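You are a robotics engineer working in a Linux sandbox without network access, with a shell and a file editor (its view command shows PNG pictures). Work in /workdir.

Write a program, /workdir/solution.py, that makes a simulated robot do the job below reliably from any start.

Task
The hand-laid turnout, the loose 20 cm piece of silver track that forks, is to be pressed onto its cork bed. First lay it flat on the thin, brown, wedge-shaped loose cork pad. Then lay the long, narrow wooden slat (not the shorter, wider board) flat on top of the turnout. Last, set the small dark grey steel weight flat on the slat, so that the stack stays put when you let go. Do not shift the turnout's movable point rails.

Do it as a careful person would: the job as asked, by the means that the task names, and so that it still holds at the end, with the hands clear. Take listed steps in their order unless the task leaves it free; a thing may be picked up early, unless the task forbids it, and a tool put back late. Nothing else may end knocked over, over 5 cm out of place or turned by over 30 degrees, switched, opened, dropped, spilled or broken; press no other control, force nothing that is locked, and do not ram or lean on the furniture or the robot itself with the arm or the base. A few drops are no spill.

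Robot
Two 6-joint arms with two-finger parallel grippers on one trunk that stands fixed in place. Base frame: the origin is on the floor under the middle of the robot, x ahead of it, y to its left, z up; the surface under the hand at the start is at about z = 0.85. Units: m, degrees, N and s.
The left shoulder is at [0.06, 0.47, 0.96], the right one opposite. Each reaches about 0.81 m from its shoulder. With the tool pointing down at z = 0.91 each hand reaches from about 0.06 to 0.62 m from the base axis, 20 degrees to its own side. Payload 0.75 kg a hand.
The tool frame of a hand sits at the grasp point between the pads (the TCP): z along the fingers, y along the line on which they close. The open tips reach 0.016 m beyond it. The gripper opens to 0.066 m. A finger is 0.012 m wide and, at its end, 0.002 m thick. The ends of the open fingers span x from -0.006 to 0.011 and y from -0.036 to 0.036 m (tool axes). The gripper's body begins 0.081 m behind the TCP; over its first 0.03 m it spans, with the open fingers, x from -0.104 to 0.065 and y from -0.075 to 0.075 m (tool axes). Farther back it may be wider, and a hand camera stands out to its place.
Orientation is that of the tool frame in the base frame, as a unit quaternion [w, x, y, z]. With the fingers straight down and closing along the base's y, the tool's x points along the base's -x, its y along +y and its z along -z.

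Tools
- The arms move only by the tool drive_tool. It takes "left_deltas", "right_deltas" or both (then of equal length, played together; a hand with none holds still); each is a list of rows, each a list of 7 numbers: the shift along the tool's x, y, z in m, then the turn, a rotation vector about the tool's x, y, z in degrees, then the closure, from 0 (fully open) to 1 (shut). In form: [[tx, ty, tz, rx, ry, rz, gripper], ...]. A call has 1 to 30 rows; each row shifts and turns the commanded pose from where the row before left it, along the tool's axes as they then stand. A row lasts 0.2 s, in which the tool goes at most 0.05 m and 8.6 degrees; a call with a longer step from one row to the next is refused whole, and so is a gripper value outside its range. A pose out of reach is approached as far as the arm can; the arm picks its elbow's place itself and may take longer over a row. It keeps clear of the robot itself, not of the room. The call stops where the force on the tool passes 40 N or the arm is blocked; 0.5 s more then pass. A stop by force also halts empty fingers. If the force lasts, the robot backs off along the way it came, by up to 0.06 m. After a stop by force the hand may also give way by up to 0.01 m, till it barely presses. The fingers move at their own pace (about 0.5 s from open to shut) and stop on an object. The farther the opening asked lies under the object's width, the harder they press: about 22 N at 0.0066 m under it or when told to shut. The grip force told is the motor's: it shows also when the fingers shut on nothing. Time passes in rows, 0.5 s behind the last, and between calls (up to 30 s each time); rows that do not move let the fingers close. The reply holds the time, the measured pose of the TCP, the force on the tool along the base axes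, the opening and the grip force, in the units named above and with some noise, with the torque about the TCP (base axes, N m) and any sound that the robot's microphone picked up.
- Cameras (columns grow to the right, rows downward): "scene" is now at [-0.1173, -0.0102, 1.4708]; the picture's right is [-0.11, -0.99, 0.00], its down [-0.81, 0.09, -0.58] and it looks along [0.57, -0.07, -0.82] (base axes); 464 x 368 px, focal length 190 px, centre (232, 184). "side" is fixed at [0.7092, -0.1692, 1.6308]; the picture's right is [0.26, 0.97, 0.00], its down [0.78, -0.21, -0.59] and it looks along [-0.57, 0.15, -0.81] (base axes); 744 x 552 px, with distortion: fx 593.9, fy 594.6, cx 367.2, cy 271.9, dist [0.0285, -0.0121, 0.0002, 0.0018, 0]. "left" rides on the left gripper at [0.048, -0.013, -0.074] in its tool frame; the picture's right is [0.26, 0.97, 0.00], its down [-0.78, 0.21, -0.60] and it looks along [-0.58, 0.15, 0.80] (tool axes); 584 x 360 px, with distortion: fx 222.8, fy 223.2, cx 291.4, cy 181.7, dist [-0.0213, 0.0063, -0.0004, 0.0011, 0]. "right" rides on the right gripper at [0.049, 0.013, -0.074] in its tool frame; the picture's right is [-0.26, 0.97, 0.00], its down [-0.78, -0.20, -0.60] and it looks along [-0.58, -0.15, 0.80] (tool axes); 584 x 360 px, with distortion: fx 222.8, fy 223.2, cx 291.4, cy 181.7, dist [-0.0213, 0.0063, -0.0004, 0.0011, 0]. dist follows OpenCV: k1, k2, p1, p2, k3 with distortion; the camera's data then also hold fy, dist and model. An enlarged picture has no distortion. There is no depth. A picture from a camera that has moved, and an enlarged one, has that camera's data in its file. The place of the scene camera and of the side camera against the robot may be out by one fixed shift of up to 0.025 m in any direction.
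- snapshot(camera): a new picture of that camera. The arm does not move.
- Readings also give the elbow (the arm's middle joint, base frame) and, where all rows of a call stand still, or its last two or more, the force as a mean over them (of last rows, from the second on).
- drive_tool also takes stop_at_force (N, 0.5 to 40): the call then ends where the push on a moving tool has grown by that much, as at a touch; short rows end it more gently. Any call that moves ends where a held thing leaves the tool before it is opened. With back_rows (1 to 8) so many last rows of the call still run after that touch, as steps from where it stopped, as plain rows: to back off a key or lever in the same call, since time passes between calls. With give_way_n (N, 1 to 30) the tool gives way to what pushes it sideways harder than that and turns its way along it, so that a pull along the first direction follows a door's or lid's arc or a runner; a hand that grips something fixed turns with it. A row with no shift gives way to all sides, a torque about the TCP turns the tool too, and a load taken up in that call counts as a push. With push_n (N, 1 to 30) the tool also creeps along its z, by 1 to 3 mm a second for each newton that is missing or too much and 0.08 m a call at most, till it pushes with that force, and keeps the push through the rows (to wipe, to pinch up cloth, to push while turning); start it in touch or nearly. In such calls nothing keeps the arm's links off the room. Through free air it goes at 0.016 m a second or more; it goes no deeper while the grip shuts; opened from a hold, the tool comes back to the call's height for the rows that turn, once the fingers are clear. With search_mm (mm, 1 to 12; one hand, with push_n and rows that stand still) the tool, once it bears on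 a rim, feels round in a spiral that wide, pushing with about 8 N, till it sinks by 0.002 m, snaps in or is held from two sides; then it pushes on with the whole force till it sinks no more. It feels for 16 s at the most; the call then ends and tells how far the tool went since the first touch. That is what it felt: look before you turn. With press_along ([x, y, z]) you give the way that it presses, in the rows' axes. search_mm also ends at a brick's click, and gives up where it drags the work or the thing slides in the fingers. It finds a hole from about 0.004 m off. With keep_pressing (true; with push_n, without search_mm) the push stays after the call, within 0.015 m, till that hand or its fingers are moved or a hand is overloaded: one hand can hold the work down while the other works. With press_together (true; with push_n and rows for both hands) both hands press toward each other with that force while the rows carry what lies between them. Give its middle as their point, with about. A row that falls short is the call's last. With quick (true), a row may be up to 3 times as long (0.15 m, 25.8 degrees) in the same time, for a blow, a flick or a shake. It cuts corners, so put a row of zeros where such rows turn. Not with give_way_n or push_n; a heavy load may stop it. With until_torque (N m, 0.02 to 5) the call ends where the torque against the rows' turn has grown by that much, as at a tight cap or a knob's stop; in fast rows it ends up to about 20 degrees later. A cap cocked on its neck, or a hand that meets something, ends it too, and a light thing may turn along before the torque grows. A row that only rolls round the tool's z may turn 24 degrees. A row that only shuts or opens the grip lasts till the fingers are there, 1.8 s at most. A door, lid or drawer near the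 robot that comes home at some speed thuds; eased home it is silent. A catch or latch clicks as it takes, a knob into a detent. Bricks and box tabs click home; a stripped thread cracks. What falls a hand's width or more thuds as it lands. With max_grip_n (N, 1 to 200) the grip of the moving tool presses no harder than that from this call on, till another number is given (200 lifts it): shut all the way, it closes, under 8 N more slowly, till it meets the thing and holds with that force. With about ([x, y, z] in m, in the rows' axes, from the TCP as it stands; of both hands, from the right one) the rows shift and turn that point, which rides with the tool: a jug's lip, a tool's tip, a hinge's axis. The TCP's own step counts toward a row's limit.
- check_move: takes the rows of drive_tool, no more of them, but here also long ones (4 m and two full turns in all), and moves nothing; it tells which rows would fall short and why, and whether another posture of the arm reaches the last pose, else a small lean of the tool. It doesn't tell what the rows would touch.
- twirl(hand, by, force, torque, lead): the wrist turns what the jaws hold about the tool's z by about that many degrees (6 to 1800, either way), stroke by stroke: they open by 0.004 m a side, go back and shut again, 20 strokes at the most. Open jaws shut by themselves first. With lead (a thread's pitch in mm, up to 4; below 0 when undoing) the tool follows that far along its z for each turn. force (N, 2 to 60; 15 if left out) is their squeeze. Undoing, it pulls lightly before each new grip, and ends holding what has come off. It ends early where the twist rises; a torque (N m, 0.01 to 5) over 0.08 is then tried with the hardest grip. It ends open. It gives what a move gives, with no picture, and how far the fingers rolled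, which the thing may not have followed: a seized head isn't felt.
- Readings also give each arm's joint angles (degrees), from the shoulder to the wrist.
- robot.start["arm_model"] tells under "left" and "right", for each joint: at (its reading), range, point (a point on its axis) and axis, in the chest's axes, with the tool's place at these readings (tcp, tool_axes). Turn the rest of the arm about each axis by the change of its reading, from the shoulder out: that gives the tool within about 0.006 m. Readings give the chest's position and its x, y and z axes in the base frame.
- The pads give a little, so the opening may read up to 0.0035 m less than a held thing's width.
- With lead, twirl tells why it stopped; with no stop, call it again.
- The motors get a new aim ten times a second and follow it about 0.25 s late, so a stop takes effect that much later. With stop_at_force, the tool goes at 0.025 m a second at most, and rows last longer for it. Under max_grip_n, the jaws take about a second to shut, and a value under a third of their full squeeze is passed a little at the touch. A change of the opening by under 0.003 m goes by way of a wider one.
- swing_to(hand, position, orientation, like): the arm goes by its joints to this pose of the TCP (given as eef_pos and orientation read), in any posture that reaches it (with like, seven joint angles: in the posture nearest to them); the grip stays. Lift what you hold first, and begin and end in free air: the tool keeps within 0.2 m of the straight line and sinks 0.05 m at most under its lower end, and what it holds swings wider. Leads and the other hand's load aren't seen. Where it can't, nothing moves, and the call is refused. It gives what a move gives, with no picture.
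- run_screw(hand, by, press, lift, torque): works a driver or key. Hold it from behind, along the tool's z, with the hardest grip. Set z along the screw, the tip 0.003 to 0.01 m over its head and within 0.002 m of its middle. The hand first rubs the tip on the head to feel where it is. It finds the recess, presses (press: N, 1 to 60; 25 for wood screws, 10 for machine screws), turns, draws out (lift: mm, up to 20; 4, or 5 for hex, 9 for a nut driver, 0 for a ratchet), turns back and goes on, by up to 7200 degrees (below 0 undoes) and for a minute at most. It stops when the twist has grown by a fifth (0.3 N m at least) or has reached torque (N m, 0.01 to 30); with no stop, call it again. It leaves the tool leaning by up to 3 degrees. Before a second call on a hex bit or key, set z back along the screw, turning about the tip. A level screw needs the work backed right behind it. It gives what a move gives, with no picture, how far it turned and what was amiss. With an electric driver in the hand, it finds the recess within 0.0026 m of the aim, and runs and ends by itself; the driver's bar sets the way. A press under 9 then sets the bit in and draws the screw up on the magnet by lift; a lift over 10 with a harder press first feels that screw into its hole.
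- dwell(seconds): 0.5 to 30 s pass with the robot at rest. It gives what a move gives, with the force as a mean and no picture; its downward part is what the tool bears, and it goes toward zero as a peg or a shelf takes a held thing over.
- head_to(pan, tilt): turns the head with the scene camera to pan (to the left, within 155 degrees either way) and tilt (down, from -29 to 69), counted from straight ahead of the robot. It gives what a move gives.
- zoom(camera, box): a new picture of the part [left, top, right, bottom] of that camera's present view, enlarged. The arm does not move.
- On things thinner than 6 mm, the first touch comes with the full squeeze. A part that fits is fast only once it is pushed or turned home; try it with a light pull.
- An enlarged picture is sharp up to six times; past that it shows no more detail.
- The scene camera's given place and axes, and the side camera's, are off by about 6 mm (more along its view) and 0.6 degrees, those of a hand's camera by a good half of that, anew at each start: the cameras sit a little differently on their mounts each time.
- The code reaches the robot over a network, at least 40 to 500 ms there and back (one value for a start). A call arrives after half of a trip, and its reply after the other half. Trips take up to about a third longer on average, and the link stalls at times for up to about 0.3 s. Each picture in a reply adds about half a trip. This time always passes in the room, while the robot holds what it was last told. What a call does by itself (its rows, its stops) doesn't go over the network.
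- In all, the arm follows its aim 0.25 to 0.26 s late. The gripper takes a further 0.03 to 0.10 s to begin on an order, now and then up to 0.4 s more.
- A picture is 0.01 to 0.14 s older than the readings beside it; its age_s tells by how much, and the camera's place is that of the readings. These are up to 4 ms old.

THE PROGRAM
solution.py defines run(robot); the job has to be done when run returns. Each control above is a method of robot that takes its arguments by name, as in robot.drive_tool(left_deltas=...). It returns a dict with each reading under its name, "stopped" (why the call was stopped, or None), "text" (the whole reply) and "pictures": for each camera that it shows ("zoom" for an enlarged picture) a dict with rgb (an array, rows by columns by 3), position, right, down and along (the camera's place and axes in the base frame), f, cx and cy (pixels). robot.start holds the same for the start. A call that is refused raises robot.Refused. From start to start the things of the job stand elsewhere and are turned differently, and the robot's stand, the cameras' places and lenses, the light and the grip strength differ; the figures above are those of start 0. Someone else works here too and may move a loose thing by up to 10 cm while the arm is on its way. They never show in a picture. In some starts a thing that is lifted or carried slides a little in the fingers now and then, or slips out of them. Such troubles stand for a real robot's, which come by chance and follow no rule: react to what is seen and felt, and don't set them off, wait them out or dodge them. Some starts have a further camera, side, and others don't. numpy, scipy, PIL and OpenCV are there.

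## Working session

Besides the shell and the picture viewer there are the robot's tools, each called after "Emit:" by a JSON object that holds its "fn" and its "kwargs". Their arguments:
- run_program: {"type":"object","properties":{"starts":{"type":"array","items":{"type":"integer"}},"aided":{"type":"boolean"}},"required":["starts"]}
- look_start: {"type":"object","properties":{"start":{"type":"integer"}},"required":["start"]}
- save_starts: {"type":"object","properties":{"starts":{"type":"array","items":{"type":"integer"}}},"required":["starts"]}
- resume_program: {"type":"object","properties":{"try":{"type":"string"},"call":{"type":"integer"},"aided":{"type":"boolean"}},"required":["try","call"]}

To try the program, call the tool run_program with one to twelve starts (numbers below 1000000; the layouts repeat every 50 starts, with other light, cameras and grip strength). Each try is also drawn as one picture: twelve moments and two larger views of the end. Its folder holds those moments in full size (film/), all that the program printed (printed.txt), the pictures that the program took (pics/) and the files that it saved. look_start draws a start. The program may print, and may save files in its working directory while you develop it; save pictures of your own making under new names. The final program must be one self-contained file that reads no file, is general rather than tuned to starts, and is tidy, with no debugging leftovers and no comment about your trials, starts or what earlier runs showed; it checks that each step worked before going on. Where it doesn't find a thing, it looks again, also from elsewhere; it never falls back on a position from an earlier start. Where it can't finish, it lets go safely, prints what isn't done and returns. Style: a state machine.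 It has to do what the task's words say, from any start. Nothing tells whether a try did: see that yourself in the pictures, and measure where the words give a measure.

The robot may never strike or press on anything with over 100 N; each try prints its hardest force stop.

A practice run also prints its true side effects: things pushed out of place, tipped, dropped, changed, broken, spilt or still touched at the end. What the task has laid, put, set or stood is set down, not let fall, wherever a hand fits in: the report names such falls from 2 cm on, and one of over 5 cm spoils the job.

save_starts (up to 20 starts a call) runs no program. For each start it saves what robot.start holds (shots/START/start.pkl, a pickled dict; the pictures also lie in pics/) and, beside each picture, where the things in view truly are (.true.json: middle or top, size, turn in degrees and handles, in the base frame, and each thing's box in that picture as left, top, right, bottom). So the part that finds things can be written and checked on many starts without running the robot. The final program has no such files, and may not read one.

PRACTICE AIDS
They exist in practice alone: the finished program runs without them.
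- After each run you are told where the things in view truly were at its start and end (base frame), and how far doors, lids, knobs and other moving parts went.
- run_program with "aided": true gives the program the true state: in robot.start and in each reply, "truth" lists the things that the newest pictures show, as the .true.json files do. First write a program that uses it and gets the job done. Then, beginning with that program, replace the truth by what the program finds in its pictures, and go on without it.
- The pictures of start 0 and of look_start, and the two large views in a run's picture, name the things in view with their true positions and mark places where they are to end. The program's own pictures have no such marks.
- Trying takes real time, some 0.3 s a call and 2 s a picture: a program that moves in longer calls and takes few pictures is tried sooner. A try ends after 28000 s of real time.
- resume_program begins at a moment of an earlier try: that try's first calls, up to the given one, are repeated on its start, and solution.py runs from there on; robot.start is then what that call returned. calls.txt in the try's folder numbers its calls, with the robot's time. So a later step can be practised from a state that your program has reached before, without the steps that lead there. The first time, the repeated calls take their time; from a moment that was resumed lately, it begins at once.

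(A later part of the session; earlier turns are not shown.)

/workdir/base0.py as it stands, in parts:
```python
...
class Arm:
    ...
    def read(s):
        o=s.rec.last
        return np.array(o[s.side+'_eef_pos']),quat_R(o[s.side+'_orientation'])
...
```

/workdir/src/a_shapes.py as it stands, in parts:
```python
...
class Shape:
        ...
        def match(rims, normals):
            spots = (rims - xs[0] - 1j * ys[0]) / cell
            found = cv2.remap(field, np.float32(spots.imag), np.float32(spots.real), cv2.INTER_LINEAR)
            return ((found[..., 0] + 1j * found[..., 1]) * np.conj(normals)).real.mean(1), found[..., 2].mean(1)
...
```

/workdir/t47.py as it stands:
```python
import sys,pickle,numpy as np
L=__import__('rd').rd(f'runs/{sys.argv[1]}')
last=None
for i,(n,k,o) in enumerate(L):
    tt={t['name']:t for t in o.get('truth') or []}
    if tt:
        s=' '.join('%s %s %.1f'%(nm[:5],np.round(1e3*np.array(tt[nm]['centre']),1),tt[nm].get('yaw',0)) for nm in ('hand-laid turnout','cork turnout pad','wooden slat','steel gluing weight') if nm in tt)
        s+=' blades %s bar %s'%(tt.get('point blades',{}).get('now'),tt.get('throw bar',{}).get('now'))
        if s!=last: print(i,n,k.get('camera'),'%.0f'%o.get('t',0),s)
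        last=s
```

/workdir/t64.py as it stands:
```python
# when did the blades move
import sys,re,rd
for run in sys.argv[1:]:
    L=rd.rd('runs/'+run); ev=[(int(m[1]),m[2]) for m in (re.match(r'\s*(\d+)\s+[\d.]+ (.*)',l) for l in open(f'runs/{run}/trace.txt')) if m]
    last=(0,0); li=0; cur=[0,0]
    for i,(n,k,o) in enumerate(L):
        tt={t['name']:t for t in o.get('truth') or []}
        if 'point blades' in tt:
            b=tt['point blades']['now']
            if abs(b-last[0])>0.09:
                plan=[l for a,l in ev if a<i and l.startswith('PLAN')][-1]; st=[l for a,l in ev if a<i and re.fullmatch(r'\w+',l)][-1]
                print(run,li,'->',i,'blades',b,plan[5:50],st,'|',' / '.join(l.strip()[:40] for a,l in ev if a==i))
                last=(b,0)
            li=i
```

```bash
cd /workdir; sed -n '/^ 29 .*grasped/,/^ 46 .*PLAN/p' runs/022_start53/trace.txt | cut -c1-150; python3 t47.py 022_start53 | head -22 | cut -c1-130; echo;  sed -n '/^ 33 .*grasped/,/^ 53 .*PLAN/p' runs/022_start64/trace.txt | cut -c1-150; python3 t47.py 022_start64 | head -14 | cut -c1-130; grep "find" runs/022_start64/trace.txt | head -14 | cut -c1-120;  grep "find" runs/022_start53/trace.txt | head -10 | cut -c1-120
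```

```text
 29  58.1    grasped [ 0.67 -0.18  0.61] [ 0.3  -0.06 -0.18]
 31  60.1    look [-0.09  0.21  0.15] [ 0.12  0.   -0.04] False
 31  60.1 transport
 31  60.1    way 0.92 direct 1.28 (-60+60j) 1.0
 31  60.1    way 0.58 direct 1.08 (60+30j) 0.25
 31  60.1    way 0.58 direct 1.08 (60+30j) 0.25
 31  60.1    travel [27, 27, 27]
 33  65.6    look [-0.14  0.12 -0.18] [ 0.2  -0.08  0.11] False
 33  65.6    confirm cork pad [-0.82  0.75  0.43] score 0.85 share 0.26
 33  65.6    way 0.40 direct 0.41 (30+0j) 0.5
 33  65.6    travel [27, 27, 27]
 36  69.8    look [-0.02  0.1   0.08] [-0.04  0.07 -0.01] False
 36  69.8    settle [ -0.45  -0.13 -13.74] [-0.18  0.09  0.17]
 37  72.0    settle [ 0.04  0.47 -8.24] [ 0.07 -0.    0.04]
 37  72.0 set_down
 38  73.2    down 5.5 [-0.12 -0.27  5.24] [-0.07 -0.   -0.05]
 39  74.2    down 3.4 [ 0.09 -0.07  3.64] [-0.07 -0.01  0.03]
 40  75.5    down 2.3 [-0.2   0.01  1.54] [-0.01 -0.1   0.02]
 41  76.5    down 0.5 [-0.28  0.01  0.15] [ 0.15 -0.12 -0.08]
 41  76.5    landed [-0.2   0.04  0.25] [ 0.15 -0.12 -0.08]
 41  76.5 let_go
 44  81.7 survey
 46  81.7    find weight (array([206.35, 111.53, 850.  ]), np.float64(127.4)) 0.92
 46  81.7    find slat (array([470.13,  83.91, 850.  ]), np.float64(104.2)) 0.89
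 46  81.7    find turnout (array([ 297.5 , -109.62,  850.  ]), np.float64(77.8)) 0.79
 46  81.7    find cork pad None 0.66
 46  81.7 decide
 46  81.7 PLAN turnout right offset 0.02 flip 0 pitch 0 spot [ 0.34 -0.25  0.85] 60 cost 83.2 
0 start None 0 hand- [309.  40. 851.] -90.0 cork  [ 302. -117.  851.] 75.0 woode [477.  77. 852.] 104.0 steel [215. 106. 860.] 127
2 swing_to None 3 hand- [309.  40. 851.] -90.0 cork  [ 302. -117.  851.] 75.0 woode [477.  77. 852.] 104.0 steel [215. 106. 860.] 
9 drive_tool None 26 hand- [309.  40. 851.] -90.0 cork  [ 302. -117.  851.] 75.0 woode [477.  77. 852.] 104.0 steel [215. 106. 860
11 drive_tool None 29 hand- [360. -24. 851.] -110.0 cork  [ 302. -117.  851.] 75.0 woode [477.  77. 852.] 104.0 steel [215. 106. 8
15 swing_to None 36 hand- [360. -24. 851.] -110.0 cork  [ 302. -117.  851.] 75.0 woode [477.  77. 852.] 104.0 steel [215. 106. 860
18 drive_tool None 43 hand- [360. -24. 851.] -110.0 cork  [ 302. -117.  851.] 75.0 woode [477.  77. 852.] 104.0 steel [215. 106. 8
28 drive_tool None 57 hand- [361. -23. 851.] -110.0 cork  [ 302. -117.  851.] 75.0 woode [477.  77. 852.] 104.0 steel [215. 106. 8
29 drive_tool None 58 hand- [360. -24. 851.] -110.0 cork  [ 302. -117.  851.] 75.0 woode [477.  77. 852.] 104.0 steel [215. 106. 8
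30 drive_tool None 60 hand- [360. -25. 873.] -110.0 cork  [ 302. -117.  851.] 75.0 woode [477.  77. 852.] 104.0 steel [215. 106. 8
32 drive_tool None 66 hand- [ 359. -151.  878.] -9.0 cork  [ 302. -117.  851.] 75.0 woode [477.  77. 852.] 104.0 steel [215. 106. 
34 drive_tool None 68 hand- [ 315. -116.  877.] -9.0 cork  [ 302. -117.  851.] 75.0 woode [477.  77. 852.] 104.0 steel [215. 106. 
35 drive_tool None 70 hand- [ 314. -116.  868.] -9.0 cork  [ 302. -117.  851.] 75.0 woode [477.  77. 852.] 104.0 steel [215. 106. 
37 drive_tool None 72 hand- [ 314. -117.  862.] -9.0 cork  [ 302. -117.  851.] 75.0 woode [477.  77. 852.] 104.0 steel [215. 106. 
38 drive_tool None 73 hand- [ 314. -117.  860.] -9.0 cork  [ 302. -117.  851.] 75.0 woode [477.  77. 852.] 104.0 steel [215. 106. 
39 drive_tool None 74 hand- [ 314. -116.  858.] -9.0 cork  [ 302. -117.  851.] 75.0 woode [477.  77. 852.] 104.0 steel [215. 106. 
40 drive_tool None 76 hand- [ 313. -116.  856.] -9.0 cork  [ 302. -117.  851.] 75.0 woode [477.  77. 852.] 104.0 steel [215. 106. 
41 drive_tool None 76 hand- [ 313. -116.  854.] -9.0 cork  [ 302. -117.  851.] 75.0 woode [477.  77. 852.] 104.0 steel [215. 106. 
42 drive_tool None 78 hand- [ 312. -116.  854.] -9.0 cork  [ 301. -117.  851.] 75.0 woode [477.  77. 852.] 104.0 steel [215. 106. 
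43 drive_tool None 80 hand- [ 311. -116.  854.] -9.0 cork  [ 300. -117.  851.] 74.0 woode [477.  77. 852.] 104.0 steel [215. 106. 
56 drive_tool None 102 hand- [ 312. -116.  854.] -9.0 cork  [ 301. -116.  851.] 74.0 woode [477.  77. 852.] 104.0 steel [215. 106.
57 drive_tool None 103 hand- [ 312. -115.  854.] -9.0 cork  [ 300. -116.  851.] 74.0 woode [477.  77. 852.] 104.0 steel [215. 106.
59 drive_tool None 106 hand- [321. -76. 854.] -8.0 cork  [ 301. -116.  851.] 74.0 woode [477.  77. 852.] 104.0 steel [215. 106. 86

 33  63.2    grasped [ 1.62 -0.92  0.66] [ 0.14 -0.33 -0.01]
 35  65.1    look [-0.02 -0.01 -0.34] [-0.06 -0.01 -0.12] False
 35  65.1 transport
 35  65.1    way 1.55 direct 2.28 (30+120j) 0.75
 35  65.1    way 1.28 direct 1.89 (90+0j) 0.75
 35  65.1    way 1.28 direct 1.89 (90+0j) 0.75
 35  65.1    travel [27, 27, 27]
 38  75.6    look [1.61 0.22 0.47] [ 0.12 -0.02  0.05] False
 38  75.6    confirm cork pad [-0.52 -0.07  0.07] score 0.90 share 0.63
 38  75.6    way 0.44 direct 0.44 0j 0.5
 38  75.6    travel [27, 27, 27]
 41  79.9    look [0.17 0.24 0.29] [0.06 0.07 0.  ] False
 41  79.9    settle [ -0.14   0.21 -13.  ] [-0.01  0.13 -0.12]
 42  82.0    settle [-0.39 -0.04 -8.2 ] [-0.02  0.12 -0.15]
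 42  82.0 set_down
 43  83.2    down 5.5 [-0.03 -0.17  5.22] [-0.12  0.21 -0.25]
 44  84.2    down 3.4 [1.14 0.7  4.3 ] [ 0.12 -0.2  -0.23]
 45  85.4    down 2.3 [0.63 0.31 2.5 ] [ 0.12 -0.19 -0.22]
 46  86.4    down 1.3 [ 0.01 -0.1   2.08] [ 0.21 -0.11 -0.21]
 47  87.4    down 0.3 [-0.16 -0.21  1.12] [-0.03 -0.02 -0.22]
 48  88.4    down -0.7 [-0.68 -0.49 -0.39] [ 0.06 -0.1  -0.36]
 48  88.4    landed [-0.41 -0.5  -0.35] [ 0.06 -0.1  -0.36]
 48  88.4 let_go
 51  93.7 survey
 53  93.7    find weight (array([233.19, 152.51, 850.  ]), np.float64(170.6)) 0.90
 53  93.7    find slat (array([393.55, 184.91, 850.  ]), np.float64(26.4)) 0.85
 53  93.7    find turnout (array([ 341.92, -194.74,  850.  ]), np.float64(84.8)) 0.78
 53  93.7    find cork pad None 0.66
 53  93.7 decide
 53  93.7 PLAN turnout right offset 0.02 flip 0 pitch 0 spot [ 0.25 -0.24  0.85] 90 cost 83.3 
0 start None 0 hand- [309. -10. 851.] -90.0 cork  [ 346. -197.  851.] 81.0 woode [399. 184. 852.] 26.0 steel [240. 153. 860.] 171.
2 swing_to None 4 hand- [309. -10. 851.] -90.0 cork  [ 346. -197.  851.] 81.0 woode [399. 184. 852.] 26.0 steel [240. 153. 860.] 1
9 drive_tool None 26 hand- [309. -10. 851.] -90.0 cork  [ 346. -197.  851.] 81.0 woode [399. 184. 852.] 26.0 steel [240. 153. 860.
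11 drive_tool None 29 hand- [373. -77. 851.] -103.0 cork  [ 346. -197.  851.] 81.0 woode [399. 184. 852.] 26.0 steel [240. 153. 86
15 swing_to None 35 hand- [373. -77. 851.] -103.0 cork  [ 346. -197.  851.] 81.0 woode [399. 184. 852.] 26.0 steel [240. 153. 860.
18 drive_tool None 45 hand- [373. -77. 851.] -103.0 cork  [ 346. -197.  851.] 81.0 woode [399. 184. 852.] 26.0 steel [240. 153. 86
32 drive_tool None 62 hand- [374. -78. 851.] -103.0 cork  [ 346. -197.  851.] 81.0 woode [399. 184. 852.] 26.0 steel [240. 153. 86
34 drive_tool None 65 hand- [375. -78. 875.] -104.0 cork  [ 346. -197.  851.] 81.0 woode [399. 184. 852.] 26.0 steel [240. 153. 86
36 drive_tool None 73 hand- [ 425. -115.  878.] 56.0 cork  [ 346. -197.  851.] 81.0 woode [399. 184. 852.] 26.0 steel [240. 153. 8
37 drive_tool None 76 hand- [ 410. -174.  878.] -2.0 cork  [ 346. -197.  851.] 81.0 woode [399. 184. 852.] 26.0 steel [240. 153. 8
39 drive_tool None 79 hand- [ 358. -194.  878.] -2.0 cork  [ 346. -197.  851.] 81.0 woode [399. 184. 852.] 26.0 steel [240. 153. 8
40 drive_tool None 80 hand- [ 357. -194.  866.] -2.0 cork  [ 346. -197.  851.] 81.0 woode [399. 184. 852.] 26.0 steel [240. 153. 8
42 drive_tool None 82 hand- [ 357. -194.  862.] -2.0 cork  [ 346. -197.  851.] 81.0 woode [399. 184. 852.] 26.0 steel [240. 153. 8
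43 drive_tool None 83 hand- [ 357. -194.  859.] -2.0 cork  [ 346. -197.  851.] 81.0 woode [399. 184. 852.] 26.0 steel [240. 153. 8
  6   4.8    find turnout (array([317.5 ,  -2.43, 850.  ]), np.float64(-3.0)) 0.82
  6   4.8    find slat (array([409.91, 191.04, 850.  ]), np.float64(26.4)) 0.71
  8   4.8    find weight (array([233.19, 152.51, 850.  ]), np.float64(170.6)) 0.90
  8   4.8    find slat (array([393.55, 184.91, 850.  ]), np.float64(26.4)) 0.85
  8   4.8    find turnout (array([301.76,  -2.18, 850.  ]), np.float64(-2.9)) 0.86
  8   4.8    find cork pad (array([ 344.78, -195.46,  850.  ]), np.float64(85.0)) 0.86
 17  35.1    find weight (array([233.19, 152.51, 850.  ]), np.float64(170.6)) 0.90
 17  35.1    find slat (array([393.55, 184.91, 850.  ]), np.float64(26.4)) 0.85
 17  35.1    find turnout (array([367.55, -69.24, 850.  ]), np.float64(-16.2)) 0.88
 17  35.1    find cork pad (array([ 344.85, -195.54,  850.  ]), np.float64(84.9)) 0.86
 53  93.7    find weight (array([233.19, 152.51, 850.  ]), np.float64(170.6)) 0.90
 53  93.7    find slat (array([393.55, 184.91, 850.  ]), np.float64(26.4)) 0.85
 53  93.7    find turnout (array([ 341.92, -194.74,  850.  ]), np.float64(84.8)) 0.78
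 53  93.7    find cork pad None 0.66
  6   4.7    find turnout (array([326.62,  55.7 , 850.  ]), np.float64(-3.0)) 0.77
  6   4.7    find slat (array([501.79,  83.82, 850.  ]), np.float64(104.2)) 0.78
  8   4.7    find weight (array([206.35, 111.53, 850.  ]), np.float64(127.4)) 0.92
  8   4.7    find slat (array([470.24,  83.48, 850.  ]), np.float64(104.2)) 0.88
  8   4.7    find turnout (array([300.02,  53.25, 850.  ]), np.float64(-2.9)) 0.88
  8   4.7    find cork pad (array([ 299.54, -111.8 ,  850.  ]), np.float64(78.6)) 0.87
 17  36.0    find weight (array([206.35, 111.53, 850.  ]), np.float64(127.4)) 0.92
 17  36.0    find slat (array([470.24,  83.48, 850.  ]), np.float64(104.2)) 0.89
 17  36.0    find turnout (array([353.46, -10.91, 850.  ]), np.float64(-22.5)) 0.88
 17  36.0    find cork pad (array([ 299.54, -111.8 ,  850.  ]), np.float64(78.6)) 0.87Traceback (most recent call last):
  File "/workdir/t47.py", line 9, in <module>
    if s!=last: print(i,n,k.get('camera'),'%.0f'%o.get('t',0),s)
                ~~~~~^^^^^^^^^^^^^^^^^^^^^^^^^^^^^^^^^^^^^^^^^^^
BrokenPipeError: [Errno 32] Broken pipe
Traceback (most recent call last):
  File "/workdir/t47.py", line 9, in <module>
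    if s!=last: print(i,n,k.get('camera'),'%.0f'%o.get('t',0),s)
                ~~~~~^^^^^^^^^^^^^^^^^^^^^^^^^^^^^^^^^^^^^^^^^^^
BrokenPipeError: [Errno 32] Broken pipe
```

```bash
cd /workdir; diff <(sed -n '/def locate/,/def _clutter/p' src_v7/c_job.py) <(sed -n '/def locate/,/def _clutter/p' src/c_job.py); diff src_v7/a_shapes.py src/a_shapes.py; python3 t47.py 022_start64 2>/dev/null | sed -n 15,24p | cut -c1-100; ls runs | grep -E "^01[3-8]" | tr '\n' ' '
```

```text
1c1
<     def locate(self, view):
---
>     def locate(self, view, least=0.66):
5c5
<                 self._seek(shape, view)
---
>                 self._seek(shape, view, least)
9c9
<     def _seek(self, shape, view):
---
>     def _seek(self, shape, view, least):
12c12
<         place = shape.find(view, earlier)
---
>         place = shape.find(view, earlier, least)
19c19
<             elif (covered or earlier[2, 3] > BENCH_Z) and all(np.abs(shape.offset(earlier, place)) < (0.005, 0.0035, 3)):
---
>             elif (covered or earlier[2, 3] > BENCH_Z) and shape.near(earlier, place, (0.005, 0.0035, 3)):
34c34
<                 if all(np.abs(lower.offset(self.earlier[lower], lifted)[:2]) < (lower.length / 2, lower.width / 2)):
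---
>                 if lower.near(self.earlier[lower], lifted, (lower.length / 2, lower.width / 2, np.inf)):
42a43,47
>     def ground(self, shape, area):
>         """The level of the highest top in an area, apart from this thing's own."""
>         return max([place[2, 3] + other.height for other, place in self.places.items()
>                     if other is not shape and overlap(area, other.footprint(place, 0.001))], default=BENCH_Z)
> 
58c63
<         return all(np.abs(shape.offset(self.seat(shape), place)) < leeway)
---
>         return shape.near(self.seat(shape), place, leeway)
137,138c137,138
<     def find(self, bench, expected=None):
<         """The best place on a map that has the thing's outline and colour, or None.
---
>     def find(self, bench, expected=None, least=0.66):
>         """The best place on a map that has the thing's colour and shows its outline at least so well, or None.
142c142
<         best, top = None, 0.66
---
>         best, top = None, least
162a163,165
>     def near(self, place, other, limits):
>         return all(np.abs(self.offset(place, other)) < limits)
> 
177c180
<                 fringe=0.5, grips=(-37, -47), overhang=13)
---
>                 fringe=0.5, grips=(-37, -47, 20, 42), overhang=13)
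181a185
> POINT_RAILS = [(x, y, 0) for x in (-0.1, 0.005) for y in (-0.012, 0.012)]     # their area, in the turnout's frame
44 drive_tool None 84 hand- [ 358. -193.  858.] -2.0 cork  [ 346. -197.  851.] 81.0 woode [399. 184.
45 drive_tool None 85 hand- [ 358. -194.  856.] -2.0 cork  [ 346. -197.  851.] 81.0 woode [399. 184.
46 drive_tool None 86 hand- [ 357. -194.  856.] -2.0 cork  [ 346. -197.  851.] 81.0 woode [399. 184.
47 drive_tool None 87 hand- [ 357. -194.  855.] -2.0 cork  [ 346. -197.  851.] 81.0 woode [399. 184.
48 drive_tool None 88 hand- [ 357. -194.  854.] -2.0 cork  [ 346. -197.  851.] 81.0 woode [399. 184.
49 drive_tool None 89 hand- [ 355. -194.  854.] -2.0 cork  [ 344. -197.  851.] 81.0 woode [399. 184.
50 drive_tool None 92 hand- [ 354. -195.  854.] -2.0 cork  [ 343. -197.  851.] 81.0 woode [399. 184.
65 drive_tool None 114 hand- [ 354. -194.  854.] -2.0 cork  [ 343. -197.  851.] 81.0 woode [399. 184
66 drive_tool None 116 hand- [ 353. -194.  854.] -2.0 cork  [ 343. -197.  851.] 81.0 woode [399. 184
67 drive_tool None 117 hand- [ 360. -145.  854.] -3.0 cork  [ 342. -197.  851.] 81.0 woode [399. 184
013_start0 013_start1 013_start10 013_start11 013_start12 013_start13 013_start3 013_start4 013_start5 013_start7 013_start8 013_start9 014_start13 014_start3 015_start1 015_start10 015_start16 015_start20 015_start21 015_start23 015_start24 015_start26 015_start28 015_start4 016_start14 016_start15 016_start17 016_start18 016_start19 016_start2 016_start22 016_start25 016_start27 016_start29 016_start6 017_start52 017_start67 017_start75 017_start77 018_start102 018_start51 018_start54 018_start56 018_start57 018_start60 018_start62 018_start65 018_start67 018_start70 018_start74 018_start77 
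```

```bash
cd /workdir; cat > t68.py <<'E'
import re,glob,numpy as np
rows={}
for f in sorted(glob.glob('runs/01[5-9]_*/trace.txt')+glob.glob('runs/02*/trace.txt')):
    last={}; fresh=None
    for l in open(f):
        m=re.search(r'find (.*?) \(array\(\[(.*?)\]\), (?:np.float64\()?(-?[\d.]+)',l)
        if m: x,y,z=map(float,m[2].split(',')); last[m[1]]=(x,y,float(m[3]))
        m=re.search(r'PLAN (\w+) .* cost ([\d.]+)',l)
        if m: fresh=m[1] if float(m[2])<45 else None; n=0; tot=0
        m=re.search(r'confirm (\w+) \[(.*?)\] score ([\d.]+)',l)
        if m and m[1]==fresh and fresh in last and float(m[3])>0.7:
            e=list(map(float,m[2].split())); n+=1
            if n==1: tot=e[1] if abs(e[1])>2 or abs(e[2])>2.5 else 0
            if n==2:
                x,y,yaw=last[fresh]; sight=complex(x+117,y+10)/620; s=(sight/np.exp(1j*np.radians(yaw)))
                rows.setdefault(fresh,[]).append((s.imag,e[1]+tot,s.real,e[0],f[5:16])); fresh=None
for k,r in rows.items():
    a=np.array([x[:4] for x in r]); print(k,len(a))
    for i,n in ((0,'side'),(2,'along')):
        c=np.polyfit(a[:,i],a[:,i+1],1); print('  ',n,'slope %.2f const %.2f resid %.2f raw %.2f'%(*c,(a[:,i+1]-np.polyval(c,a[:,i])).std(),a[:,i+1].std()))
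    if k=='turnout': print(np.round(a[np.argsort(a[:,0])][:,:2],1)[np.abs(np.sort(a[:,0]))>0.3].tolist())
E
python3 t68.py
```

```text
turnout 160
   side slope 1.85 const -0.05 resid 0.67 raw 1.17
   along slope 1.15 const -0.48 resid 1.53 raw 1.62
[[-1.0, -1.4], [-0.9, -1.0], [-0.9, -2.5], [-0.9, 0.6], [-0.9, -1.6], [-0.9, -2.0], [-0.8, -1.6], [-0.8, -1.9], [-0.8, -1.6], [-0.8, -1.6], [-0.8, -1.4], [-0.8, -1.5], [-0.8, -1.7], [-0.8, -1.7], [-0.8, -1.8], [-0.8, -1.4], [-0.8, -1.7], [-0.8, -2.4], [-0.8, -2.0], [-0.8, -2.7], [-0.8, -2.0], [-0.8, -2.4], [-0.8, -0.5], [-0.7, -1.5], [-0.7, -1.8], [-0.7, -1.6], [-0.7, -1.5], [-0.7, -0.4], [-0.7, -2.6], [-0.7, -5.0], [-0.7, -1.3], [-0.7, -1.6], [-0.7, -2.1], [-0.7, -1.3], [-0.7, -1.8], [-0.7, -2.5], [-0.7, -2.6], [-0.7, -2.0], [-0.7, -1.8], [-0.7, -1.6], [-0.7, -0.8], [-0.7, -0.8], [-0.6, -1.3], [-0.6, -2.8], [-0.6, -1.5], [-0.6, -1.6], [-0.6, -1.4], [-0.6, -0.4], [-0.6, 0.4], [-0.4, 0.1], [-0.4, -0.2], [-0.3, -0.2], [0.3, 0.5], [0.4, 1.1], [0.4, -1.2], [0.4, 0.0], [0.5, 0.5], [0.5, 0.5], [0.5, 0.7], [0.6, 0.9], [0.6, 1.3], [0.6, 1.3], [0.6, 1.7], [0.6, 2.2], [0.7, 0.6], [0.7, -0.9], [0.7, 1.6], [0.7, 1.3], [0.7, 1.0], [0.8, 1.1], [0.8, 1.5], [0.8, 1.0], [0.8, 0.4], [0.8, 1.1], [0.8, 0.8], [0.8, 1.0], [0.8, 2.2], [0.8, 1.0], [0.9, 1.6], [1.0, 1.7], [1.0, 1.9], [1.0, 1.6]]
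slat 163
   side slope -0.82 const 0.04 resid 0.59 raw 0.68
   along slope -0.61 const 0.25 resid 1.58 raw 1.61
weight 108
   side slope 1.22 const 0.00 resid 0.37 raw 0.53
   along slope 1.30 const -0.03 resid 0.63 raw 0.87
```

```bash
cd /workdir; cat > t69.py <<'E'
# all tapered-hold grasps: final height, ground, outcome
import re,glob,sys,numpy as np,rd
for f in sorted(glob.glob('runs/02*/trace.txt')):
    T=open(f).read().split('PLAN ')[1:]; L=None
    for t in T:
        m=re.match(r'turnout (\w+) offset (0\.0\d+) flip (\d+) pitch (-?\d+)',t)
        if not m or 'footing' not in t: continue
        g=t[t.index('footing'):]; g=g[:min([g.index(k) for k in ('grasped','TROUBLE') if k in g])+60]
        foot=re.search(r'footing \[(.*?)\] \[(.*?)\]',g); downs=re.findall(r'down (\S+) \[(.*?)\] \[(.*?)\]',g)
        call=int(re.search(r'(\d+)\s+[\d.]+\s+pinch',g)[1]) if 'pinch' in g else 0
        L=L or rd.rd(f[:-10]); 
        def tz(i):
            for j in range(i,0,-1):
                for x in L[j][2].get('truth') or []:
                    if x['name']=='hand-laid turnout': return np.array(x['centre'])*1e3
        print(f[5:16],call,m[2],m[3],m[4],'ground',foot[2],'down',downs[-1][0],'at',downs[-1][1].split()[-1],'rub',re.findall(r'rub (\S+)',g)[-2:],'pinch',re.findall(r'(?:pinch \d+|squeeze) (\S+)',g),'moved %.0f z %.0f'%(np.linalg.norm(tz(call+1)-tz(call-1)),tz(call-1)[2]),'OK' if 'grasped' in g else 'FAIL')
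E
python3 t69.py
```

```text
020_start53 55 0.02 0 0 ground 3. 0. down -3.2 at 0.95 rub ['0.1', '0.1'] pinch ['25.9', '25.2'] moved 2 z 853 OK
020_start53 310 0.02 0 0 ground 3. 3. down -3.6 at -0.02 rub ['0.1', '0.5'] pinch ['30.8', '30.8', '30.5', '22.8'] moved 1 z 854 FAIL
020_start53 336 0.042 0 0 ground 0. 0. down -3.3 at 0.83 rub ['0.1', '0.1'] pinch ['29.5', '28.5'] moved 1 z 854 OK
020_start58 121 0.02 180 0 ground 3. 0. down -2.2 at 1.09 rub ['0.6', '1.3'] pinch ['25.1', '24.3'] moved 9 z 853 OK
020_start58 185 0.02 180 0 ground 0. 3. down -3.7 at 0.42 rub ['0.1', '0.1'] pinch ['25.8', '25.0'] moved 2 z 855 OK
020_start61 55 0.02 0 0 ground 0. 3. down -3.4 at 0.65 rub ['0.1', '0.1'] pinch ['25.5', '23.2'] moved 16 z 854 FAIL
020_start61 75 0.042 0 0 ground 0. 0. down -1.7 at 0.25 rub ['0.3', '1.0'] pinch ['29.2', '28.6'] moved 2 z 853 OK
020_start61 144 0.02 180 0 ground 3. 0. down -3.7 at 0.69 rub ['0.3', '0.8'] pinch ['26.4', '25.3'] moved 1 z 854 OK
020_start71 111 0.02 180 0 ground 3. 0. down -3.4 at 0.57 rub ['0.0', '0.1'] pinch ['25.5', '24.9'] moved 1 z 853 OK
022_start53 59 0.02 0 0 ground 3. 3. down -0.4 at 0.71 rub ['0.9', '1.5'] pinch ['21.9'] moved 41 z 854 FAIL
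022_start53 82 0.042 0 0 ground 0. 0. down -3.0 at 0.85 rub ['0.1', '0.0'] pinch ['29.1', '28.4'] moved 1 z 854 OK
022_start53 392 0.042 0 0 ground 3. 0. down -3.2 at 1.08 rub ['0.0', '0.1'] pinch ['28.9', '28.4'] moved 1 z 854 OK
022_start53 622 0.02 0 0 ground 3. 3. down -4.8 at 0.09 rub ['0.4', '0.9'] pinch ['27.9', '27.9', '23.1'] moved 1 z 854 FAIL
022_start53 647 0.042 0 0 ground 0. 0. down -3.2 at 0.16 rub ['0.6', '4.6'] pinch ['38.2', '38.2', '32.8', '28.9', '28.5'] moved 0 z 854 OK
022_start55 251 0.02 0 0 ground 3. 0. down -2.3 at -0.14 rub ['0.0', '2.4'] pinch ['25.7', '24.6'] moved 2 z 854 OK
022_start55 279 0.042 0 0 ground 0. 3. down -2.0 at 2.11 rub ['0.4', '0.0'] pinch ['26.3'] moved 9 z 854 FAIL
022_start55 452 0.02 180 0 ground 3. 3. down -4.8 at -1.02 rub ['0.2', '1.2'] pinch ['26.4', '24.3'] moved 11 z 854 OK
022_start59 78 0.02 0 0 ground 3. 3. down 1.8 at 1.97 rub ['2.9'] pinch ['33.8', '33.8', '25.4', '19.5'] moved 1 z 854 FAIL
022_start59 94 0.042 0 0 ground 0. 0. down 4.6 at 0.42 rub ['3.6'] pinch ['29.0', '28.3'] moved 0 z 854 OK
022_start59 632 0.042 0 0 ground 3. 0. down -3.9 at 0.62 rub ['0.0', '0.1'] pinch ['29.6', '28.8'] moved 2 z 854 OK
022_start59 660 0.042 180 0 ground 3. 3. down -4.3 at 0.18 rub ['0.2', '0.0'] pinch ['25.5'] moved 38 z 854 FAIL
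022_start59 678 0.042 0 0 ground 0. 0. down -1.3 at 0.24 rub ['0.5', '1.0'] pinch ['29.1', '28.5'] moved 1 z 854 OK
022_start64 67 0.02 0 0 ground 3. 3. down -0.5 at 0.55 rub ['0.1', '2.6'] pinch ['20.2'] moved 50 z 854 FAIL
022_start64 89 0.042 0 0 ground 0. 0. down -2.8 at 0.47 rub ['0.1', '3.7'] pinch ['29.4', '28.7'] moved 1 z 854 OK
022_start64 155 0.042 0 0 ground 3. 3. down -1.0 at 0.16 rub ['0.9', '2.0'] pinch ['26.1'] moved 25 z 854 FAIL
022_start64 172 0.042 180 0 ground 0. 0. down -0.4 at 0.58 rub ['0.0', '1.4'] pinch ['29.5', '28.8'] moved 0 z 854 OK
022_start64 229 0.02 180 0 ground 3. 3. down -0.3 at 0.34 rub ['0.1', '1.1'] pinch ['23.5', '18.6'] moved 58 z 854 FAIL
022_start64 250 0.02 0 0 ground 0. 0. down -1.5 at 0.37 rub ['0.1', '2.1'] pinch ['25.8', '25.0'] moved 1 z 854 OK
```

```bash
cd /workdir; python3 t64.py 022_start53 022_start55 022_start59 022_start64 | cut -c1-170; for s in 53 55 59 64; do echo == $s; awk '/INJECT/{f=1} f{print}' runs/022_start$s/trace.txt | grep -E "PLAN|TROUBLE|INJECT drop" | grep -v "TROUBLE INJECT" | sed -E 's/ +/ /g; s/offset //; s/flip //; s/pitch //; s/\[.*\] -?[0-9]+ cost/c/' | cut -c1-75 | awk '{$2=""; printf "%s |", $0} END{print ""}'; done
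```

```text
022_start53 756 -> 757 blades 0.8 weight right offset 0.0 flip 0 pitch 8 seat [ transport | TROUBLE INJECT / recover / let_go
022_start55 411 -> 412 blades 0.4 slat right offset 0.015 flip 0 pitch 0 spot [ grasp | pinch 7 31.1 6.4
022_start55 628 -> 629 blades 0.2 weight right offset 0.0 flip 0 pitch 8 seat [ transport | TROUBLE right arm: stopped in row 6 (rig / recover / let_go
022_start55 711 -> 712 blades 0.5 slat right offset -0.015 flip 0 pitch 0 spot  grasp | squeeze 30.6 31.7 / grasped [ 1.68 -3.2  -1.29] [-0.2  -0.28
022_start59 380 -> 381 blades 0.1 weight right offset 0.0 flip 0 pitch 8 seat [ transport | TROUBLE INJECT / recover / let_go
022_start59 633 -> 634 blades 0.3 turnout right offset 0.042 flip 0 pitch 0 spo grasp | TROUBLE right arm: stopped in row 5 (rig / recover / let_go
022_start64 66 -> 67 blades 0.1 turnout right offset 0.02 flip 0 pitch 0 spot grasp | pinch 7 20.2 2.0 / TROUBLE the turnout is not properly betw / recover / let_go
022_start64 229 -> 230 blades 0.7 turnout right offset 0.02 flip 180 pitch 0 sp grasp | squeeze 18.6 33.2 / TROUBLE the turnout is not properly betw / recover / let_go
022_start64 575 -> 576 blades 0.3 weight right offset 0.0 flip 180 pitch 0 seat transport | TROUBLE INJECT / recover / let_go
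== 53
251  INJECT drop weight [-7.1 19.43 22.13] |257  PLAN slat right 0.015 0 0 spot c 81.4 |267  TROUBLE right arm: stopped in row 13 (right hand): the force on t |272  PLAN slat right 0.015 0 -8 spot c 83.9 |283  TROUBLE right arm: stopped in row 13 (right hand): the force on t |288  PLAN weight right 0.0 0 -8 spot c 421.7 |301  TROUBLE the weight is not properly between the fingers |306  PLAN weight right 0.0 180 24 spot c 228.0 endwise |336  PLAN slat right 0.015 0 8 spot c 85.6 |374  PLAN turnout right 0.042 0 0 spot c 56.0 |394  TROUBLE right arm: stopped in row 6 (right hand): the held thing |399  PLAN slat right 0.0 0 0 seat c 0.1 |436  PLAN slat right -0.03 0 0 spot c 58.3 |469  PLAN slat right 0.0 0 0 seat c 0.1 |504  PLAN slat right -0.05 0 0 spot c 74.3 |537  PLAN slat right 0.0 0 0 seat c 0.1 |566  PLAN slat right -0.05 0 0 spot c 74.3 |600  PLAN turnout right 0.02 0 0 spot c 86.2 |624  TROUBLE the turnout is not properly between the fingers |629  PLAN turnout right 0.042 0 0 spot c 17.9 |665  PLAN turnout right -0.037 0 0 seat c 3.1 |700  PLAN slat right 0.0 0 0 seat c 0.1 |735  PLAN weight right 0.0 0 8 seat c 4.3 |756  INJECT drop weight [ -9.21 -12.1 20.96] |762  PLAN slat right 0.03 0 0 spot c 118.2 |802  PLAN slat right 0.0 0 0 seat c 0.0 |854  PLAN weight right 0.0 0 0 seat c 7.9 |870  TROUBLE the weight is not properly between the fingers |
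== 55
73  INJECT drop slat [ 93.48 127.19 45.4 ] |79  PLAN slat left 0.0 180 8 spot c 13.9 |81  TROUBLE the slat is not where it was |85  PLAN slat left 0.015 180 0 spot c 14.4 |89  TROUBLE the slat is not where it was |94  PLAN slat left -0.015 180 0 spot c 15.0 |96  TROUBLE the slat is not where it was |100  PLAN slat left 0.0 180 -8 spot c 16.3 |104  TROUBLE the slat is not where it was |109  PLAN slat left 0.015 180 8 spot c 15.7 |143  PLAN slat right -0.015 0 0 seat c 4.2 |181  PLAN weight right 0.0 0 16 seat c 5.1 |199  INJECT drop weight [11.15 19.84 23.81] |205  PLAN slat right -0.015 180 0 spot c 83.2 |236  PLAN turnout right 0.02 0 0 spot c 53.9 |253  TROUBLE right arm: stopped in row 4 (right hand): the held thing |258  PLAN turnout right 0.042 0 0 spot c 56.3 |279  TROUBLE the turnout is not properly between the fingers |284  PLAN slat right -0.015 180 0 seat c 3.9 |317  PLAN weight right 0.0 0 0 seat c 1.6 |332  TROUBLE the weight is not properly between the fingers |337  PLAN weight right 0.0 0 24 spot c 21.3 endwise |364  PLAN weight right 0.0 180 0 seat c 4.1 |382  INJECT drop weight [-15.34 21.27 21.23] |388  PLAN slat right 0.015 0 0 spot c 83.2 |431  PLAN turnout right 0.02 180 0 spot c 86.7 |467  PLAN turnout right -0.037 0 0 seat c 0.5 |505  PLAN slat right 0.015 0 0 seat c 3.9 |553  PLAN weight right 0.0 0 -8 seat c 5.7 |570  TROUBLE the weight is not properly between the fingers |583  PLAN weight right 0.0 0 24 spot c 26.5 endwise |611  PLAN weight right 0.0 0 8 seat c 7.2 |629  TROUBLE right arm: stopped in row 6 (right hand): the held thing |634  PLAN weight right 0.0 0 0 spot c 388.3 |651  TROUBLE right arm: stopped in row 6 (right hand): the held thing |656  PLAN weight right 0.0 180 -8 spot c 390.5 |690  PLAN slat right -0.015 0 0 spot c 16.0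 |727  PLAN turnout right -0.037 0 0 spot c 8.2 |761  PLAN turnout right -0.037 0 0 seat c 0.1 |799  PLAN slat right 0.015 0 0 seat c 3.8 |
== 59
219  INJECT drop weight [-5.72 19.71 24.38] |237  PLAN slat right 0.015 0 0 spot c 81.6 |270  PLAN slat right 0.0 0 0 seat c 0.1 |312  PLAN weight right 0.0 0 -8 seat c 5.6 |328  TROUBLE the weight is not properly between the fingers |333  PLAN weight right 0.0 180 24 spot c 21.4 endwise |360  PLAN weight right 0.0 0 8 seat c 4.3 |380  INJECT drop weight [-5.5 29.13 22.99] |386  PLAN weight right 0.0 0 0 spot c 425.3 |426  PLAN slat right -0.05 0 0 spot c 35.7 |455  PLAN slat right 0.0 0 0 seat c 0.1 |487  PLAN weight right 0.0 180 0 seat c 6.0 |506  INJECT drop weight [-6.39 14.29 24.03] |524  PLAN weight right 0.0 0 0 spot c 126.8 |539  TROUBLE the weight is not properly between the fingers |550  PLAN slat right 0.015 0 0 spot c 111.6 |582  PLAN weight right 0.0 180 24 spot c 26.1 endwise |613  PLAN turnout right 0.042 0 0 spot c 56.1 |634  TROUBLE right arm: stopped in row 5 (right hand): the held thing |639  PLAN turnout right 0.042 180 0 spot c 58.8 |660  TROUBLE the turnout is not properly between the fingers |665  PLAN turnout right 0.042 0 0 spot c 19.5 |700  PLAN turnout right -0.037 0 0 seat c 0.1 |737  PLAN slat right 0.0 0 0 seat c 0.1 |766  PLAN weight right 0.0 180 -8 seat c 9.8 |
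== 64
416  INJECT drop weight [-11.08 21.57 25.07] |438  PLAN slat right 0.03 0 0 spot c 88.5 |471  PLAN slat right 0.0 0 0 seat c 0.2 |502  PLAN weight right 0.0 0 -8 seat c 3.1 |519  TROUBLE the weight is not properly between the fingers |524  PLAN weight right 0.0 180 24 spot c 21.4 endwise |555  PLAN weight right 0.0 180 0 seat c 4.2 |575  INJECT drop weight [-0.84 24.61 22.9 ] |593  PLAN weight right 0.0 0 8 spot c 54.8 |641  TROUBLE not found: cork pad |663  TROUBLE not found: cork pad |685  TROUBLE not found: cork pad |707  TROUBLE not found: cork pad |729  TROUBLE not found: cork pad |751  TROUBLE not found: cork pad |773  TROUBLE not found: cork pad |795  TROUBLE not found: cork pad |817  TROUBLE not found: cork pad |839  TROUBLE not found: cork pad |
```

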